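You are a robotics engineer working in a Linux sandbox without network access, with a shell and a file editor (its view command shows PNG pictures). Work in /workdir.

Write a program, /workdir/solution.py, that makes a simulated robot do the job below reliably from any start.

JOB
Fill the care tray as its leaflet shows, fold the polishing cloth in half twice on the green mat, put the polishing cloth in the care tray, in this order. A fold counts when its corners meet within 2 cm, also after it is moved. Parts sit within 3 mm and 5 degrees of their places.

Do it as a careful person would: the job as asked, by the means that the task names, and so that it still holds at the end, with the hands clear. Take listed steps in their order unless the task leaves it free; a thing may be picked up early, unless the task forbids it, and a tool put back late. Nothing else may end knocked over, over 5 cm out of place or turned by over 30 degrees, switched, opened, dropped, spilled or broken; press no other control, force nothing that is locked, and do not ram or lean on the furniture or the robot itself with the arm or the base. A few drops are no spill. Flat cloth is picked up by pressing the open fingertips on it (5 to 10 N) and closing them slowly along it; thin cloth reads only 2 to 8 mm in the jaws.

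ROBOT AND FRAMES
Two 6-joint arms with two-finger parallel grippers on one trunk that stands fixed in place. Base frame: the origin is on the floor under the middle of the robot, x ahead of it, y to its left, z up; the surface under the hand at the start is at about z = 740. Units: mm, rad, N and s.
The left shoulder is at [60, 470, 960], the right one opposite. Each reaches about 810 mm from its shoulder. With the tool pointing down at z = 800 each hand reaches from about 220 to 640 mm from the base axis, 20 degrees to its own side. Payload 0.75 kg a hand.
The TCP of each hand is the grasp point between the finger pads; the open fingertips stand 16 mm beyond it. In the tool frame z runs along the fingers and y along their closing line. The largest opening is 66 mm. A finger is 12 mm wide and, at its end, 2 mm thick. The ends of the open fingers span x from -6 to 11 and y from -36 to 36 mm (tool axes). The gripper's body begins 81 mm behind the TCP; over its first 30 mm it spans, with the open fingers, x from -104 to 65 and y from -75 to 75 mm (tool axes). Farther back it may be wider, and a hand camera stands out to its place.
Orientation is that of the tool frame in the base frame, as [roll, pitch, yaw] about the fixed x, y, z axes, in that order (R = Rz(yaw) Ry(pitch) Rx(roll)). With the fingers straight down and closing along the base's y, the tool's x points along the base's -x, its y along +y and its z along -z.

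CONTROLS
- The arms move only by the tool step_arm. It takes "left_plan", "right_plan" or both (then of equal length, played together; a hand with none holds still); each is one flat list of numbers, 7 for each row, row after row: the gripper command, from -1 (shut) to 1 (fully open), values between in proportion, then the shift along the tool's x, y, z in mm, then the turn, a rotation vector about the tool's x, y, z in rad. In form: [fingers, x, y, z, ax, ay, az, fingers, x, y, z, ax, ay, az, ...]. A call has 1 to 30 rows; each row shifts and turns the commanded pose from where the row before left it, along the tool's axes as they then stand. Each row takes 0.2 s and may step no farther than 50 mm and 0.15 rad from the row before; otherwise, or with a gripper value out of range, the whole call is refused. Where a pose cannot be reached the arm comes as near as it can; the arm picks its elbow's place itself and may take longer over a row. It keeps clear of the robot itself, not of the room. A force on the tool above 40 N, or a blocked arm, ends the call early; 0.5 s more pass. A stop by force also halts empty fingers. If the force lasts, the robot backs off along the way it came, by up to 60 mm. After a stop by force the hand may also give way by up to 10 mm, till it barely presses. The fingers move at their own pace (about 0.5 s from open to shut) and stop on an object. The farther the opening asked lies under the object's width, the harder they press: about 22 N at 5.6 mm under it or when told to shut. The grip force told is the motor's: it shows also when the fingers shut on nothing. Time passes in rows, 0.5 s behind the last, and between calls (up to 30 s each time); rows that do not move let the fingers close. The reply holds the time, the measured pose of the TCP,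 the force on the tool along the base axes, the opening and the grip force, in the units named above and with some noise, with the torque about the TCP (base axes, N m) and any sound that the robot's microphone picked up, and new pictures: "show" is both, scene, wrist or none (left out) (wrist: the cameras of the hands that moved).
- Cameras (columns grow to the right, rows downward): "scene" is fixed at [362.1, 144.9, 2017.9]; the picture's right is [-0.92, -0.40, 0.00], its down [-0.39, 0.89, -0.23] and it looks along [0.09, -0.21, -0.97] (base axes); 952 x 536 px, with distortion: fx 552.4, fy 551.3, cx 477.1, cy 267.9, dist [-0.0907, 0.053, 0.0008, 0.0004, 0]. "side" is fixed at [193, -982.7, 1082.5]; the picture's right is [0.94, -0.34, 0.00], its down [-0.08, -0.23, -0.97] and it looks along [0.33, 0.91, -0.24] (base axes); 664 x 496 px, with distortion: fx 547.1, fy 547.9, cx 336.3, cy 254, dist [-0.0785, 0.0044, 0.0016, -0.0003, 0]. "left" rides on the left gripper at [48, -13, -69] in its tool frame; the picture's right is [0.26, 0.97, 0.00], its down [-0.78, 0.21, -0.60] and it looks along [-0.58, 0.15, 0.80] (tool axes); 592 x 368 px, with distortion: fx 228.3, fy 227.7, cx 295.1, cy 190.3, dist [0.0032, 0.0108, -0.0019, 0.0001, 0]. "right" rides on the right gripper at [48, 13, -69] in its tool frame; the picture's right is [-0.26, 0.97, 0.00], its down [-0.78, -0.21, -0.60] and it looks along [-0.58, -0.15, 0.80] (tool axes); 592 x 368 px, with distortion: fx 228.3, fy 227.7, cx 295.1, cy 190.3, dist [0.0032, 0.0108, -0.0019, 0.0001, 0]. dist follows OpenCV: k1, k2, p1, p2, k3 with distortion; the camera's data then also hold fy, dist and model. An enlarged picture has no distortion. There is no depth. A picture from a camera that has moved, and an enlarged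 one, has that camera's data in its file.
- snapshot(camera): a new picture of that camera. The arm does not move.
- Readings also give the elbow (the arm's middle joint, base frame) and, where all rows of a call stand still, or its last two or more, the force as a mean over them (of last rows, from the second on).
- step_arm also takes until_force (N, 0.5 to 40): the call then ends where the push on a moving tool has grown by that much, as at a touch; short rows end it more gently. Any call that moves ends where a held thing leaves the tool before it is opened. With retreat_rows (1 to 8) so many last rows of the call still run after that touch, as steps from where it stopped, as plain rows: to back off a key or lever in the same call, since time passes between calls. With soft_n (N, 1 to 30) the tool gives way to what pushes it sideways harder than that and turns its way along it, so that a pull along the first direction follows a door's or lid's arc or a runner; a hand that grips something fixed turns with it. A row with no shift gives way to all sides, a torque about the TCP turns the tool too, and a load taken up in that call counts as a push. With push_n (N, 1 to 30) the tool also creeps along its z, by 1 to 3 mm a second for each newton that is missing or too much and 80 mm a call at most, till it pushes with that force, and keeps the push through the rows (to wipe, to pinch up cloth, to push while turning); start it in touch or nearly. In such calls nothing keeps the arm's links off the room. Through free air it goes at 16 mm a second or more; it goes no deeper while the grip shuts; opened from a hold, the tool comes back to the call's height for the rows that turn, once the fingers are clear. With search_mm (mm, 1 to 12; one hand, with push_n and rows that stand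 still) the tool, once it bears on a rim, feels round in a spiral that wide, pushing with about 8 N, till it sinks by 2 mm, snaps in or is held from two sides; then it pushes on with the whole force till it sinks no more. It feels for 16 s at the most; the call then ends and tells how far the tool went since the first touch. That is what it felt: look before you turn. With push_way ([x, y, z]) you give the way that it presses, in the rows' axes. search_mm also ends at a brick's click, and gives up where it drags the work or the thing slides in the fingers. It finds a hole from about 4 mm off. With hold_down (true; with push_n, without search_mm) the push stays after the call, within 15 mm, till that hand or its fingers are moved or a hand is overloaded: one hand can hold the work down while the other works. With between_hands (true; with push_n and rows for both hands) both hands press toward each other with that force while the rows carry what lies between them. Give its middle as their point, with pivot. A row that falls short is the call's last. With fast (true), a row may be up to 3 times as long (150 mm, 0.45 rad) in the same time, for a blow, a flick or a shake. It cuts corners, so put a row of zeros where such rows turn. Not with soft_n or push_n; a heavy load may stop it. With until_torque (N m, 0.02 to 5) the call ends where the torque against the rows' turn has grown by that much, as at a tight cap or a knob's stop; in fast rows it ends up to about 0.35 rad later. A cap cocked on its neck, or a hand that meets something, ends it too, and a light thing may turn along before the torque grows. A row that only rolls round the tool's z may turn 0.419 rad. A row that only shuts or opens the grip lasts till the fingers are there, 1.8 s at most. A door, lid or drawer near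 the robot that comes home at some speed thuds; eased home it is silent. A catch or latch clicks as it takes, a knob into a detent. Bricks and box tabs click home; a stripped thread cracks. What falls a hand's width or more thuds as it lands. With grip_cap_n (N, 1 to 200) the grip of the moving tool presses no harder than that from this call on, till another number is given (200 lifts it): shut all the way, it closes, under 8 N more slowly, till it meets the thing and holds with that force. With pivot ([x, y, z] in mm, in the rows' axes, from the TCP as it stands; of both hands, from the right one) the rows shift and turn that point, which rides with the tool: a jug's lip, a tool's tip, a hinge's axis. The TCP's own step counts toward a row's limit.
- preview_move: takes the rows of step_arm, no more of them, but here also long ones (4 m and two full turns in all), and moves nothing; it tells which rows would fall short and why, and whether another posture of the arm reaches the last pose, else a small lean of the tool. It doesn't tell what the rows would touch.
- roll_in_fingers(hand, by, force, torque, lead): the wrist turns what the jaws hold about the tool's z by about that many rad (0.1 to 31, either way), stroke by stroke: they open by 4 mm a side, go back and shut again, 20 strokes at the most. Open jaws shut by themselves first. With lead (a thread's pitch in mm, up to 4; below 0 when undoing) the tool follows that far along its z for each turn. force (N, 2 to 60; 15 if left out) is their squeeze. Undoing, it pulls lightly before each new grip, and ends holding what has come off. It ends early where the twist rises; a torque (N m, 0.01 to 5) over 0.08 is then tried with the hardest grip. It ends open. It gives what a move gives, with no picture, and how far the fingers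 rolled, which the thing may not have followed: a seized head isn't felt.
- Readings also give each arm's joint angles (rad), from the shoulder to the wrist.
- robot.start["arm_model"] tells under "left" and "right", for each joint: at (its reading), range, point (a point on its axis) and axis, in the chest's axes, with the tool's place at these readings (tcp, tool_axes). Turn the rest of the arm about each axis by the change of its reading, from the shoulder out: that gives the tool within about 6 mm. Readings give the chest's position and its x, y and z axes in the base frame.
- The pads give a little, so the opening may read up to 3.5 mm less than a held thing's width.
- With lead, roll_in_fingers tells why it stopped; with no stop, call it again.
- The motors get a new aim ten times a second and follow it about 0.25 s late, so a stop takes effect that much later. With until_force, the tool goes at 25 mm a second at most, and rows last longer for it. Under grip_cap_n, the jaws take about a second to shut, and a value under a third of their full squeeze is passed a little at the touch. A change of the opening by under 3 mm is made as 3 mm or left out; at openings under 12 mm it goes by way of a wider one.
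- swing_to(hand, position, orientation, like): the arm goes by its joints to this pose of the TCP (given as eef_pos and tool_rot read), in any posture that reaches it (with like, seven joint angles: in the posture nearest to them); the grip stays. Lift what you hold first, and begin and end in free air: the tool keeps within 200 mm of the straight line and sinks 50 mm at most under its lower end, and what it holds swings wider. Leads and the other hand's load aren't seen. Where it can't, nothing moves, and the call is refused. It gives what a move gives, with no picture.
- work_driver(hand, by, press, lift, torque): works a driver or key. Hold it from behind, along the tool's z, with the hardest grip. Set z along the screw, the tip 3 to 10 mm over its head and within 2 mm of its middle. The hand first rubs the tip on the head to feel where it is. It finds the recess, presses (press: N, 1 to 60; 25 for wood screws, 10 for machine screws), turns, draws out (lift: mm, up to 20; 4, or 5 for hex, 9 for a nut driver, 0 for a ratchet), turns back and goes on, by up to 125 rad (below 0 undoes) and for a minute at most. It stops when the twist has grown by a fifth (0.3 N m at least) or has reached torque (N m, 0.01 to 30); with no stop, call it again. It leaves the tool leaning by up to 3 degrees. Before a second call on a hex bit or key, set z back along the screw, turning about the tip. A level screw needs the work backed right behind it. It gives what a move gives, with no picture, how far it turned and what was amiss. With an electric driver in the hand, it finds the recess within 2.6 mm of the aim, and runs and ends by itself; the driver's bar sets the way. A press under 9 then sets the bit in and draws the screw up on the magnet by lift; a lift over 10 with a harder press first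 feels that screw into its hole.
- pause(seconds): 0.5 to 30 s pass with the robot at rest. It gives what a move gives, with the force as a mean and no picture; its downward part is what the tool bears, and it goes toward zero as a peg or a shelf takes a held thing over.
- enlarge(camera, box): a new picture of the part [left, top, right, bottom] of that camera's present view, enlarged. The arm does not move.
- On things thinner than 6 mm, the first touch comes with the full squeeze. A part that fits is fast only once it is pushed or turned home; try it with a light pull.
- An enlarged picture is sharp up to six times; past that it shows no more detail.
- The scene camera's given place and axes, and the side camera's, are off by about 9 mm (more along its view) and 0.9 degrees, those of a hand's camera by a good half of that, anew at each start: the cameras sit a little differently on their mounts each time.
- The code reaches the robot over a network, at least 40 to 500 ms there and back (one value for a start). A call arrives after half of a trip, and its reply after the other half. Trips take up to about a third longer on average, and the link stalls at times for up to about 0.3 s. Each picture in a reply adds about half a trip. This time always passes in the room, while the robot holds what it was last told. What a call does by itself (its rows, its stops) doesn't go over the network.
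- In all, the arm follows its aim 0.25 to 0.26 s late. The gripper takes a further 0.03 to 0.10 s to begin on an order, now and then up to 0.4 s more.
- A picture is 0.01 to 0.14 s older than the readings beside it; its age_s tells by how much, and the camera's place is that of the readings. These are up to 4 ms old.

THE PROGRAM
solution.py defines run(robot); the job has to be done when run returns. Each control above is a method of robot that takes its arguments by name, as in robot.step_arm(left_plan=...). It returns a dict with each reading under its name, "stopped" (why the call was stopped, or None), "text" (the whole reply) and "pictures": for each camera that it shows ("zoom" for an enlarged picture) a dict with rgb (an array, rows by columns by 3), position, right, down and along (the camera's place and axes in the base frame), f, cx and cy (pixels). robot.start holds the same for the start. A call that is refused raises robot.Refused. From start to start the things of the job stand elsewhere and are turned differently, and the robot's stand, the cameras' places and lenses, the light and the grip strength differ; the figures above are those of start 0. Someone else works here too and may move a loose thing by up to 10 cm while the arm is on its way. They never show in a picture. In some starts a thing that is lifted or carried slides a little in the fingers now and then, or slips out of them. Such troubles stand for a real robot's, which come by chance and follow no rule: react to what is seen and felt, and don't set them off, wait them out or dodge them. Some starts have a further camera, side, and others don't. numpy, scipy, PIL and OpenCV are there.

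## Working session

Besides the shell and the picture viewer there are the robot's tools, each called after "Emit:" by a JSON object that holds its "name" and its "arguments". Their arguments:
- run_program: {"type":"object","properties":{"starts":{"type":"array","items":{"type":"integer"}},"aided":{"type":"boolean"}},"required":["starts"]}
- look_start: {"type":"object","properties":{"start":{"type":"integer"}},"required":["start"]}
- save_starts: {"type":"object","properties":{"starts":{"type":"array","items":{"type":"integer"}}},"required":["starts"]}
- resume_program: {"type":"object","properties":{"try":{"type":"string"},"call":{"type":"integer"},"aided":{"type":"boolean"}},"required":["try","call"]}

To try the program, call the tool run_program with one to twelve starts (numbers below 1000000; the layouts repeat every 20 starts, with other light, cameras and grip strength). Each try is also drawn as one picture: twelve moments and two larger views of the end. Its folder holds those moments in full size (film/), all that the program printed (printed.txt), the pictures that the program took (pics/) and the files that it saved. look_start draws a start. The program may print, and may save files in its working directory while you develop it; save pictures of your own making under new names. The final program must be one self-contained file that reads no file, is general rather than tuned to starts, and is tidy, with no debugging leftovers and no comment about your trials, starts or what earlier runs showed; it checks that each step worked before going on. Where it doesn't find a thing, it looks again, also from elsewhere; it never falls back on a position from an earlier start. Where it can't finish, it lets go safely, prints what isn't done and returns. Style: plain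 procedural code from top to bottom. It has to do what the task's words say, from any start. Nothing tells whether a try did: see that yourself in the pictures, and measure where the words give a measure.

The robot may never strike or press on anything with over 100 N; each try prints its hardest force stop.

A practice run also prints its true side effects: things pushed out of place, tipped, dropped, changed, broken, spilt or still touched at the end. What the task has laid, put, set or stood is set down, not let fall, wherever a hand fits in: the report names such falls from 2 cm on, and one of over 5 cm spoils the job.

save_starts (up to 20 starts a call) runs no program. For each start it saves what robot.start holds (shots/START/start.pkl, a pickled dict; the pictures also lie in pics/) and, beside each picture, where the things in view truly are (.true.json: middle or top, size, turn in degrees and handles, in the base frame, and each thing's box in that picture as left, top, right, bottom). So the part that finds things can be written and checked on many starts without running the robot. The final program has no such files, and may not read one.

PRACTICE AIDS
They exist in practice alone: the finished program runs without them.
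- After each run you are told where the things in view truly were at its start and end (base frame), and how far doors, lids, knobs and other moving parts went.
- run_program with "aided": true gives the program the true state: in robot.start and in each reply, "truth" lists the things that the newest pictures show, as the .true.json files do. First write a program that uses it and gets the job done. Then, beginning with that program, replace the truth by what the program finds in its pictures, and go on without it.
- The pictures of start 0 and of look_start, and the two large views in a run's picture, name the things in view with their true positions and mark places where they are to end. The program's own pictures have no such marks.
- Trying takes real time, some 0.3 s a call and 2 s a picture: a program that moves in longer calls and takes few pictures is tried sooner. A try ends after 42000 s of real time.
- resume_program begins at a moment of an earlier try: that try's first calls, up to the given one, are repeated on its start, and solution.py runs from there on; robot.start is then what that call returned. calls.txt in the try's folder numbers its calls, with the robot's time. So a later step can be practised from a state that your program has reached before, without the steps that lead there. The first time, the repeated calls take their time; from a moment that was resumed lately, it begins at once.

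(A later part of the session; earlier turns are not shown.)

View /workdir/v/a.png

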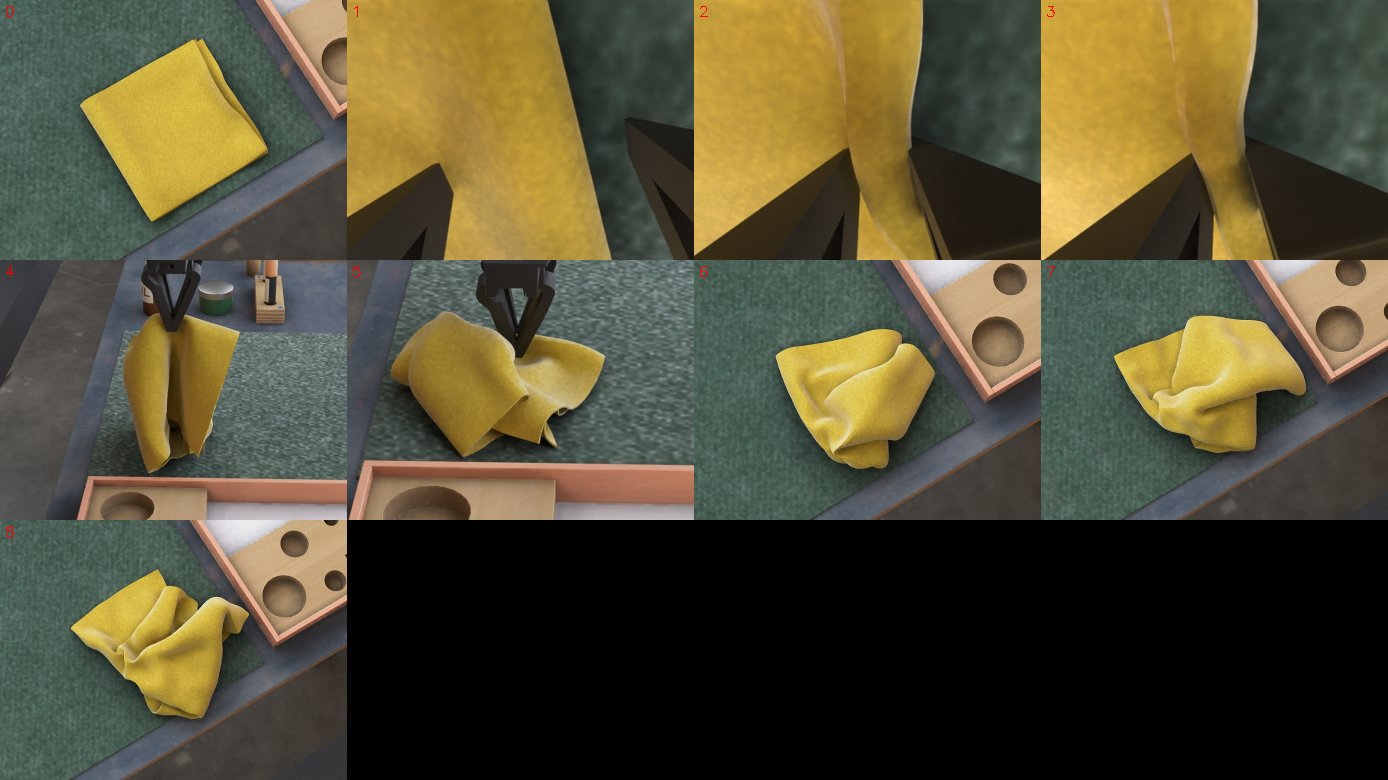

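```bash
cd /workdir && wc -l s*.py && ls
```

```text
   144 s0_head.py
   214 s1_arm.py
   291 s2_eye.py
   134 s3_survey.py
   202 s4_parts_eye.py
   452 s5_parts.py
   274 s6_cloth.py
  1864 solution.py
  3575 total
__pycache__
a1.py
a2.py
a3.py
a4.py
a5.py
a6.py
a7.py
build.sh
c1.py
c10.py
c11.py
c2.py
c3.py
c4.py
c5.py
c6.py
c7.py
c8.py
c9.py
cx.py
d1.py
d10.py
d11.py
d12.py
d13.py
d14.py
d15.py
d16.py
d17.py
d18.py
d19.py
d2.py
d20.py
d21.py
d22.py
d3.py
d4.py
d5.py
d6.py
d7.py
d8.py
d9.py
dd.py
devhook.py
dv.py
e1.py
e2.py
e3.py
exp_common.py
last.sh
montage.py
nn.sh
old_drag.txt
old_s6_055.txt
old_s6_058.txt
old_s6_062.txt
old_s6_068.txt
old_s6_069_drape.txt
p1.py
p2.py
p3.py
pics
q1.py
q2.py
q3.py
q4.py
q5.py
q6.py
q7.py
q8.py
q9.py
replay.py
runs
s0_head.py
s1_arm.py
s2_eye.py
s3_survey.py
s4_parts_eye.py
s5_parts.py
s6_cloth.py
shots
side.sh
solution.py
start0
sv.sh
t1.py
t2.py
t3.py
t4.py
v
zz.sh
```

```bash
cd /workdir && cat s6_cloth.py
```

```text
# ---------------------------------------------------------------- seeing the cloth

def cloth_points(w, view, middle, half, step):
    """The points of a level grid that the cloth covers in this picture."""
    grid = ground_grid(middle, half, step, bench_z(w) + CLOTH_TOP)
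    patch = ndimage.binary_opening(is_yellow(colours_at(view, grid)), np.ones((3, 3)))
    return grid[ndimage.binary_fill_holes(largest_patch(ndimage.binary_closing(patch, iterations=round(5 / step))))]


def see_cloth(w):
    """The corners of the cloth's outline (near left, near right, far right, far left), and its area."""
    for hand in HANDS:
        park(w, hand)
    points = cloth_points(w, look(w, "scene"), mat_pose(w)[:3, 3], (350, 600), 3)
    if len(points) < 300:
        raise Setback("the cloth was not found")
    middle, half = (points.min(0) + points.max(0)) / 2, np.ptp(points, axis=0)[:2] / 2 + 25
    points = cloth_points(w, look(w, "scene", ground_grid(middle, half, 20, middle[2]).reshape(-1, 3)), middle, half, 0.7)
    yaw = wrap(np.radians(cv2.minAreaRect(points[:, :2].astype(np.float32))[2]), np.pi / 2)
    corners = np.array([points[(points @ heading(yaw + np.radians(angle))).argmax()] for angle in (135, -135, -45, 45)])
    note('   cloth', carry(np.linalg.inv(mat_pose(w)), corners)[:, :2].round().astype(int).tolist(), 'area', round(len(points) * 0.49 / 100))
    return corners, points


def on_outline(points, spot, inward):
    """This spot, moved along `inward` onto the mat at the cloth's outermost edge."""
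    near = points[np.abs((points - spot) @ np.cross(UP, inward)) < 10]
    return spot + inward * ((near - spot) @ inward).min() + UP * (MAT_TOP - CLOTH_TOP)


# ---------------------------------------------------------------- gripping the cloth

def can_follow(w, hand, poses, gap):
    """Whether the arm can pass through these poses with the hand's body clear of everything."""
    points = hand_points(gap)
    body = points[points[:, 2] < -20]
    way = [nudged(a, difference(b, a) * share) for a, b in zip(poses, poses[1:]) for share in np.linspace(0, 1, 2 + int(np.linalg.norm(difference(b, a)[:3]) / 15))]
    return (within_reach(w, hand, poses[0]) and all(reach_to_spare(w, hand, pose, True) > 12 for pose in way)
            and all(room_around(w, carry(pose, body)) > 7 for pose in way[::2]))


def pressing(w, hand, force):
    """The options for pressing down, and a little toward the shoulder, or the soft arm would skid outward."""
    pose = true_pose(w, hand)
    way = unit(-UP - 0.45 * heading(bearing(pose[:3, 3] - w.arms[hand].shoulder))) @ pose[:3, :3]
    return dict(push_n=force, push_way=[float(value) for value in way])


def land(w, hand, pose, opening):
    """Bring the open fingertips down on this pose till they touch."""
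    w.arms[hand].gap = opening
    travel(w, hand, shifted(pose, UP * 18))
    for attempt in range(3):
        glide(w, {hand: [shifted(pose, UP * 7)]}, 4)
        miss = carry(np.linalg.inv(pose), true_pose(w, hand)[:3, 3] - UP * 7)
        if np.abs(miss[:2]).max() < 2.5 or attempt == 2:
            break
        glide(w, {hand: [shifted(pose, UP * 35), shifted(pose, UP * 18)]}, 8)
    glide(w, {hand: [shifted(pose, -UP * 5)]}, 3, until_force=4)


def shut_on_cloth(w, hand):
    """Ease the push, so that the fingers can slide, and shut them."""
    arm = w.arms[hand]
    set_gap(w, {hand: [arm.gap] * 3 + [0, 0]}, **pressing(w, hand, 1.0))
    if w.reading[hand + "_finger_force"] < 10:
        note('   weak', w.reading[hand + "_finger_gap"], w.reading[hand + "_finger_force"])
        set_gap(w, {hand: [w.reading[hand + "_finger_gap"] + 4.5, 0, 0]})
    note('   shut', w.reading[hand + "_finger_gap"], round(w.reading[hand + '_finger_force']))
    if w.reading[hand + "_finger_gap"] < 1.2:
        set_gap(w, {hand: [30, 30]})
        raise Setback(f"the {hand} hand did not get the cloth")
    arm.load = w.reading[hand + "_finger_gap"]


def pinch(w, hand, pose, opening):
    """Press the open fingertips on flat cloth and close them slowly along it."""
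    land(w, hand, pose, opening)
    gaps = closing(opening, 14)
    play(w, {hand: [true_pose(w, hand)] * len(gaps)}, {hand: gaps}, **pressing(w, hand, 9.0))
    shut_on_cloth(w, hand)


def fingertips(w, hand, inward):
    """The outer and the inner fingertip."""
    tips = carry(true_pose(w, hand), [(0, side * w.reading[hand + "_finger_gap"] / 2, 0) for side in (1, -1)])
    return tips[np.argsort(tips @ inward)]


def rocked(pin, inward, axes, gap, climb):
    """The pose with the inner fingertip at `pin`, and by `climb` higher than the outer one."""
    tilt = turn(np.cross(inward, UP) * np.arcsin(climb / gap))
    return frame(pin - tilt @ inward * gap / 2, tilt @ axes)


def closing(first, last):
    """Openings from the first to the last, in steps that the gripper does not leave out."""
    return np.linspace(first, last, 1 + int((first - last) / 3.3))


def rock(w, hand, inward, floor, steps, force):
    """While pressing, close toward the inner fingertip, with the outer one at the height `floor`.

    A step gives the opening, how much higher the inner tip is, and how far it is aimed inward.
    Returns the heights of both tips."""
    outer, inner = fingertips(w, hand, inward)
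    level = turn(np.cross(UP, inward) * np.arcsin(unit(inner - outer)[2])) @ true_pose(w, hand)[:3, :3]
    track = [rocked(np.r_[inner[:2], floor + climb] + inward * ahead, inward, level, gap, climb) for gap, climb, ahead in steps]
    play(w, {hand: track}, {hand: [step[0] for step in steps]}, **pressing(w, hand, force))
    return fingertips(w, hand, inward)[:, 2]


def scoop_pose(edge, inward, axes, layers, opening):
    """The pose in which a scoop at this point of the lowest layer's edge begins, with the inner fingertip down."""
    return rocked(edge + inward * (SCOOP_DEPTH + 6) + UP * LAYER * layers, inward, axes, opening, LAYER * layers - 2.5)


def scoop(w, hand, first, inward, layers, opening):
    """Take all layers at their edge, and lift it a little.

    The inner fingertip feels how thick they are. The outer one slides along the mat and pushes them even.
    Then the inner one pins them, so that they rise into a ridge, and comes off before the fingers shut on that."""
    land(w, hand, first, opening)
    u0 = first[:3, 3] @ inward + opening / 2 - SCOOP_DEPTH - 6
    where = lambda tag: note('  ', tag, (fingertips(w, hand, inward) @ inward - u0).round(1), (fingertips(w, hand, inward)[:, 2] - bench_z(w) - MAT_TOP).round(1), w.reading[hand + '_force'][2]) or _close(w, hand)
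    where('landed')
    set_gap(w, {hand: [opening] * 5}, **pressing(w, hand, 3.5))
    where('felt')
    top, thick = fingertips(w, hand, inward)[1, 2], LAYER * layers
    floor, _ = rock(w, hand, inward, top - thick, [(gap, thick + 3, 0) for gap in [*closing(opening, SCOOP_DEPTH), SCOOP_DEPTH]], 3.5)
    thick = np.clip(top - floor, 0.6 * thick, 1.6 * thick)
    where(f'jog {top - floor:.1f}')
    gaps = [SCOOP_DEPTH] * 2 + list(closing(SCOOP_DEPTH, 14.6)) + [14.6]
    steps = [(gap, thick + np.interp(gap, (14.6, 18, 25), (2.5, 1.3, 0.4)), min(4, 1.5 * k)) for k, gap in enumerate(gaps)]
    rock(w, hand, inward, floor, steps, 8.0)
    where('swept')
    shut_on_cloth(w, hand)
    _close(w, hand)
    glide(w, {hand: [shifted(true_pose(w, hand), UP * 15 + inward * 4)]}, 8)
    note('   lifted', w.reading[hand + '_finger_gap'], round(w.reading[hand + '_finger_force']))


def release(w, paths, opening):
    """Open the fingers only a little, so that the layers stay, and take them away through these poses."""
    set_gap(w, {hand: np.linspace(opening / 2.7, opening, 4) for hand in paths})
    glide(w, paths, 12)


# ---------------------------------------------------------------- folding

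def first_way(w, hand, grip, half, offset):
    """The price of the least leaning poses by which a hand takes its end of the middle line to the front, and these."""
    side = SIDE[hand]
    for price, first, last in sorted((abs(first - 20) + abs(last - 20) + abs(first - last), first, last)
                                     for first in range(16, 45, 4) for last in range(4, 29, 4)):
        poses = [mat_pose(w) @ frame(offset + (x, side * (half - ease), z), turn([0, -np.radians(tilt), 0]) @ hand_axes(
            -side * np.pi / 2, np.radians(np.interp(x, (-60, 10), (last, first))))) for x, z, tilt, ease in FIRST_FOLD]
        poses = [grip @ frame(0, turn([0, -np.radians(first), 0]))] + poses[:-1] + [poses[-2] @ frame(UP * -35), poses[-1]]
        if can_follow(w, hand, poses, 30):
            return price, poses
    return np.inf, None


def plan_first_fold(w, corners):
    """Each hand's poses for the first fold, placed so that the later steps are within reach too."""
    middles = {"left": corners[[0, 3]].mean(0), "right": corners[[1, 2]].mean(0)}
    across, leftward = unit(middles["left"] - middles["right"]), mat_pose(w)[:3, 1]
    size = np.linalg.norm(corners[[0, 1]] - corners[[3, 2]], axis=1).mean()
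    grips = {hand: frame(middles[hand] - side * PINCH_INSET * across, hand_axes(bearing(-side * across))) for hand, side in SIDE.items()}
    best = (np.inf, None)
    for shift in (10, 20, 0, -10):
        offset = np.array([max(0, NEAREST_CREASE - w.state[0] - FIRST_FOLD[-2][0]), shift, 0])
        middle = carry(mat_pose(w), offset + (FIRST_FOLD[-2][0] + 56, 0, MAT_TOP))
        later = second_way(w, middle + leftward * 144, -leftward, 288)[0] + stowing_way(w, middle - leftward * 144, leftward, 0, 52)[0]
        if 2 * np.degrees(later) < best[0]:
            ways = {hand: first_way(w, hand, grips[hand], size / 2 - PINCH_INSET + 5, offset) for hand in HANDS}
            price = 2 * np.degrees(later) + sum(price for price, _ in ways.values()) + abs(shift - 14) / 2
            note('   plan', offset, np.degrees(later).round(), [price for price, _ in ways.values()])
            best = min(best, (price, {hand: poses for hand, (_, poses) in ways.items()}), key=lambda plan: plan[0])
    if best[1] is None:
        raise Stuck("the cloth is out of reach")
    return best[1]


def fold_first(w):
    """Pinch both ends of the middle line, lift till the halves hang together, and lay them down toward the robot."""
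    corners, points = see_cloth(w)
    ways = plan_first_fold(w, corners)
    for hand in HANDS:
        for opening in (37.0, 41.0, 46.0):
            try:
                pinch(w, hand, ways[hand][0], opening)
                break
            except Setback:
                note('   pinch failed', opening)
    glide(w, {hand: [shifted(true_pose(w, hand), UP * 90), ways[hand][1]] for hand in HANDS}, 15)
    note('   hang', np.linalg.norm((true_pose(w, 'left') - true_pose(w, 'right'))[:3, 3]).round(1), [w.reading[h + k] for h in HANDS for k in ('_finger_gap', '_finger_force')])
    _hang(w)
    glide(w, {hand: ways[hand][1:6] for hand in HANDS}, 12)
    glide(w, {hand: ways[hand][6:7] for hand in HANDS})
    release(w, {hand: [true_pose(w, hand) @ frame(UP * -35), ways[hand][-1]] for hand in HANDS}, 22)


def second_way(w, edge, inward, length):
    """The hand that can carry this edge of the strip over to the other one with the least lean, and its poses.

    The last pose is a swing of the open fingers, which unrolls the gripped hem."""
    yaw, end = bearing(inward) + np.pi / 2, length - getattr(w, 'short', 49)
    steps = [(45, 40, 0.15, 0), (85, 78, 0.35, 0), (135, 105, 0.55, 0), (190, 72, 0.8, 0), (end, 18, 1, 0), (end + 35, 50, 1, 14)]
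    for lean in np.radians([0, 6, 12, 18, 24, 30, 38]):
        for hand, tilt in (("left", 16), ("right", 16), ("left", 24), ("left", 32)):
            poses = [scoop_pose(edge, inward, hand_axes(yaw, lean), 2, 50)] + [
                frame(edge + along * inward + UP * z, hand_axes(yaw, lean, -np.radians(tilt * share + swing)))
                for along, z, share, swing in steps]
            if can_follow(w, hand, poses, 50):
                return lean, hand, poses
    return np.inf, None, None


def fold_second(w):
    """Scoop up the middle of the left edge, both layers, and carry it over to the right one."""
    corners, points = see_cloth(w)
    _judge(w, 'FOLD1')
    inward = unit(corners[2] - corners[3])
    edge = on_outline(points, corners[[0, 3]].mean(0), inward)
    length = 2 * (corners[[2, 3]].mean(0) - edge) @ inward
    lean, hand, poses = second_way(w, edge, inward, length)
    if hand is None:
        raise Stuck("the folded cloth is out of reach")
    note('fold 2:', hand, 'lean', np.degrees(lean).round(), 'tilt', np.degrees(np.arcsin(poses[-2][2, 1])).round(), 'length', round(length))
    w.lower_edge = on_outline(points, corners[[1, 2]].mean(0), -inward), -inward
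    scoop(w, hand, poses[0], inward, 2, 50)
    along_edge = np.cross(UP, inward)
    poses = [shifted(pose, (true_pose(w, hand) - poses[0])[:3, 3] @ along_edge * along_edge) for pose in poses[1:]]
    glide(w, {hand: poses[:-1]}, 12)
    note('   laid', (true_pose(w, hand) - poses[-2])[:3, 3].round(), w.reading[hand + '_finger_gap'])
    _film(w, hand)
    release(w, {hand: poses[-1:]}, 32)


def stowing_way(w, edge, inward, aside, opening):
    """The least lean with which the right hand can take the folded cloth to the bay, and its poses."""
    yaw = bearing(inward) - np.pi / 2
    lifts = [(45, 45, 12), (65, 100, 15), (60, 160, 15)]
    steps = [(55, 160, 15), (58, 112, 17), (26, 76, 20), (-12, 50, 22), (-42, 32, 22), (-40, 11, 22)]
    for lean in np.radians([0, 6, 12, 18, 24, 30, 38]):
        poses = [scoop_pose(edge, inward, hand_axes(yaw, lean), 4, opening)] + [
            frame(edge + along * inward + UP * z, hand_axes(yaw, lean, np.radians(tilt))) for along, z, tilt in lifts] + [
            tray_pose(w) @ frame((BAY_MIDDLE[0] + aside, y, TRAY_FLOOR + z), hand_axes(0, lean, np.radians(tilt))) for y, z, tilt in steps]
        if can_follow(w, "right", poses, opening):
            return lean, poses
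    return np.inf, None


def stow_cloth(w):
    """Scoop up all four layers at their open side, let them hang over the bay and lay them down in it."""
    corners, points = see_cloth(w)
    _judge(w, 'FOLD2')
    follow_tray(w)
    edge, inward = w.lower_edge
    overhang = (edge - on_outline(points, edge, inward)) @ inward
    opening = min(OPEN, 50 + max(0, overhang))
    lean, poses = stowing_way(w, edge, inward, (edge - corners.mean(0)) @ np.cross(inward, UP), opening)
    if poses is None:
        raise Stuck("the folded cloth is out of reach")
    note('carry: lean', np.degrees(lean).round(), 'overhang', overhang.round(1))
    hand = "right"
    scoop(w, hand, poses[0], inward, 4, opening)
    glide(w, {hand: poses[1:5]}, 15); _film(w, hand)
    note('   over', w.reading[hand + '_finger_gap'])
    glide(w, {hand: poses[5:]}, 10); _film(w, hand)
    release(w, {hand: [true_pose(w, hand) @ frame(UP * -60)]}, 32)
    see_cloth(w)
    _judge(w, 'BAY')
```

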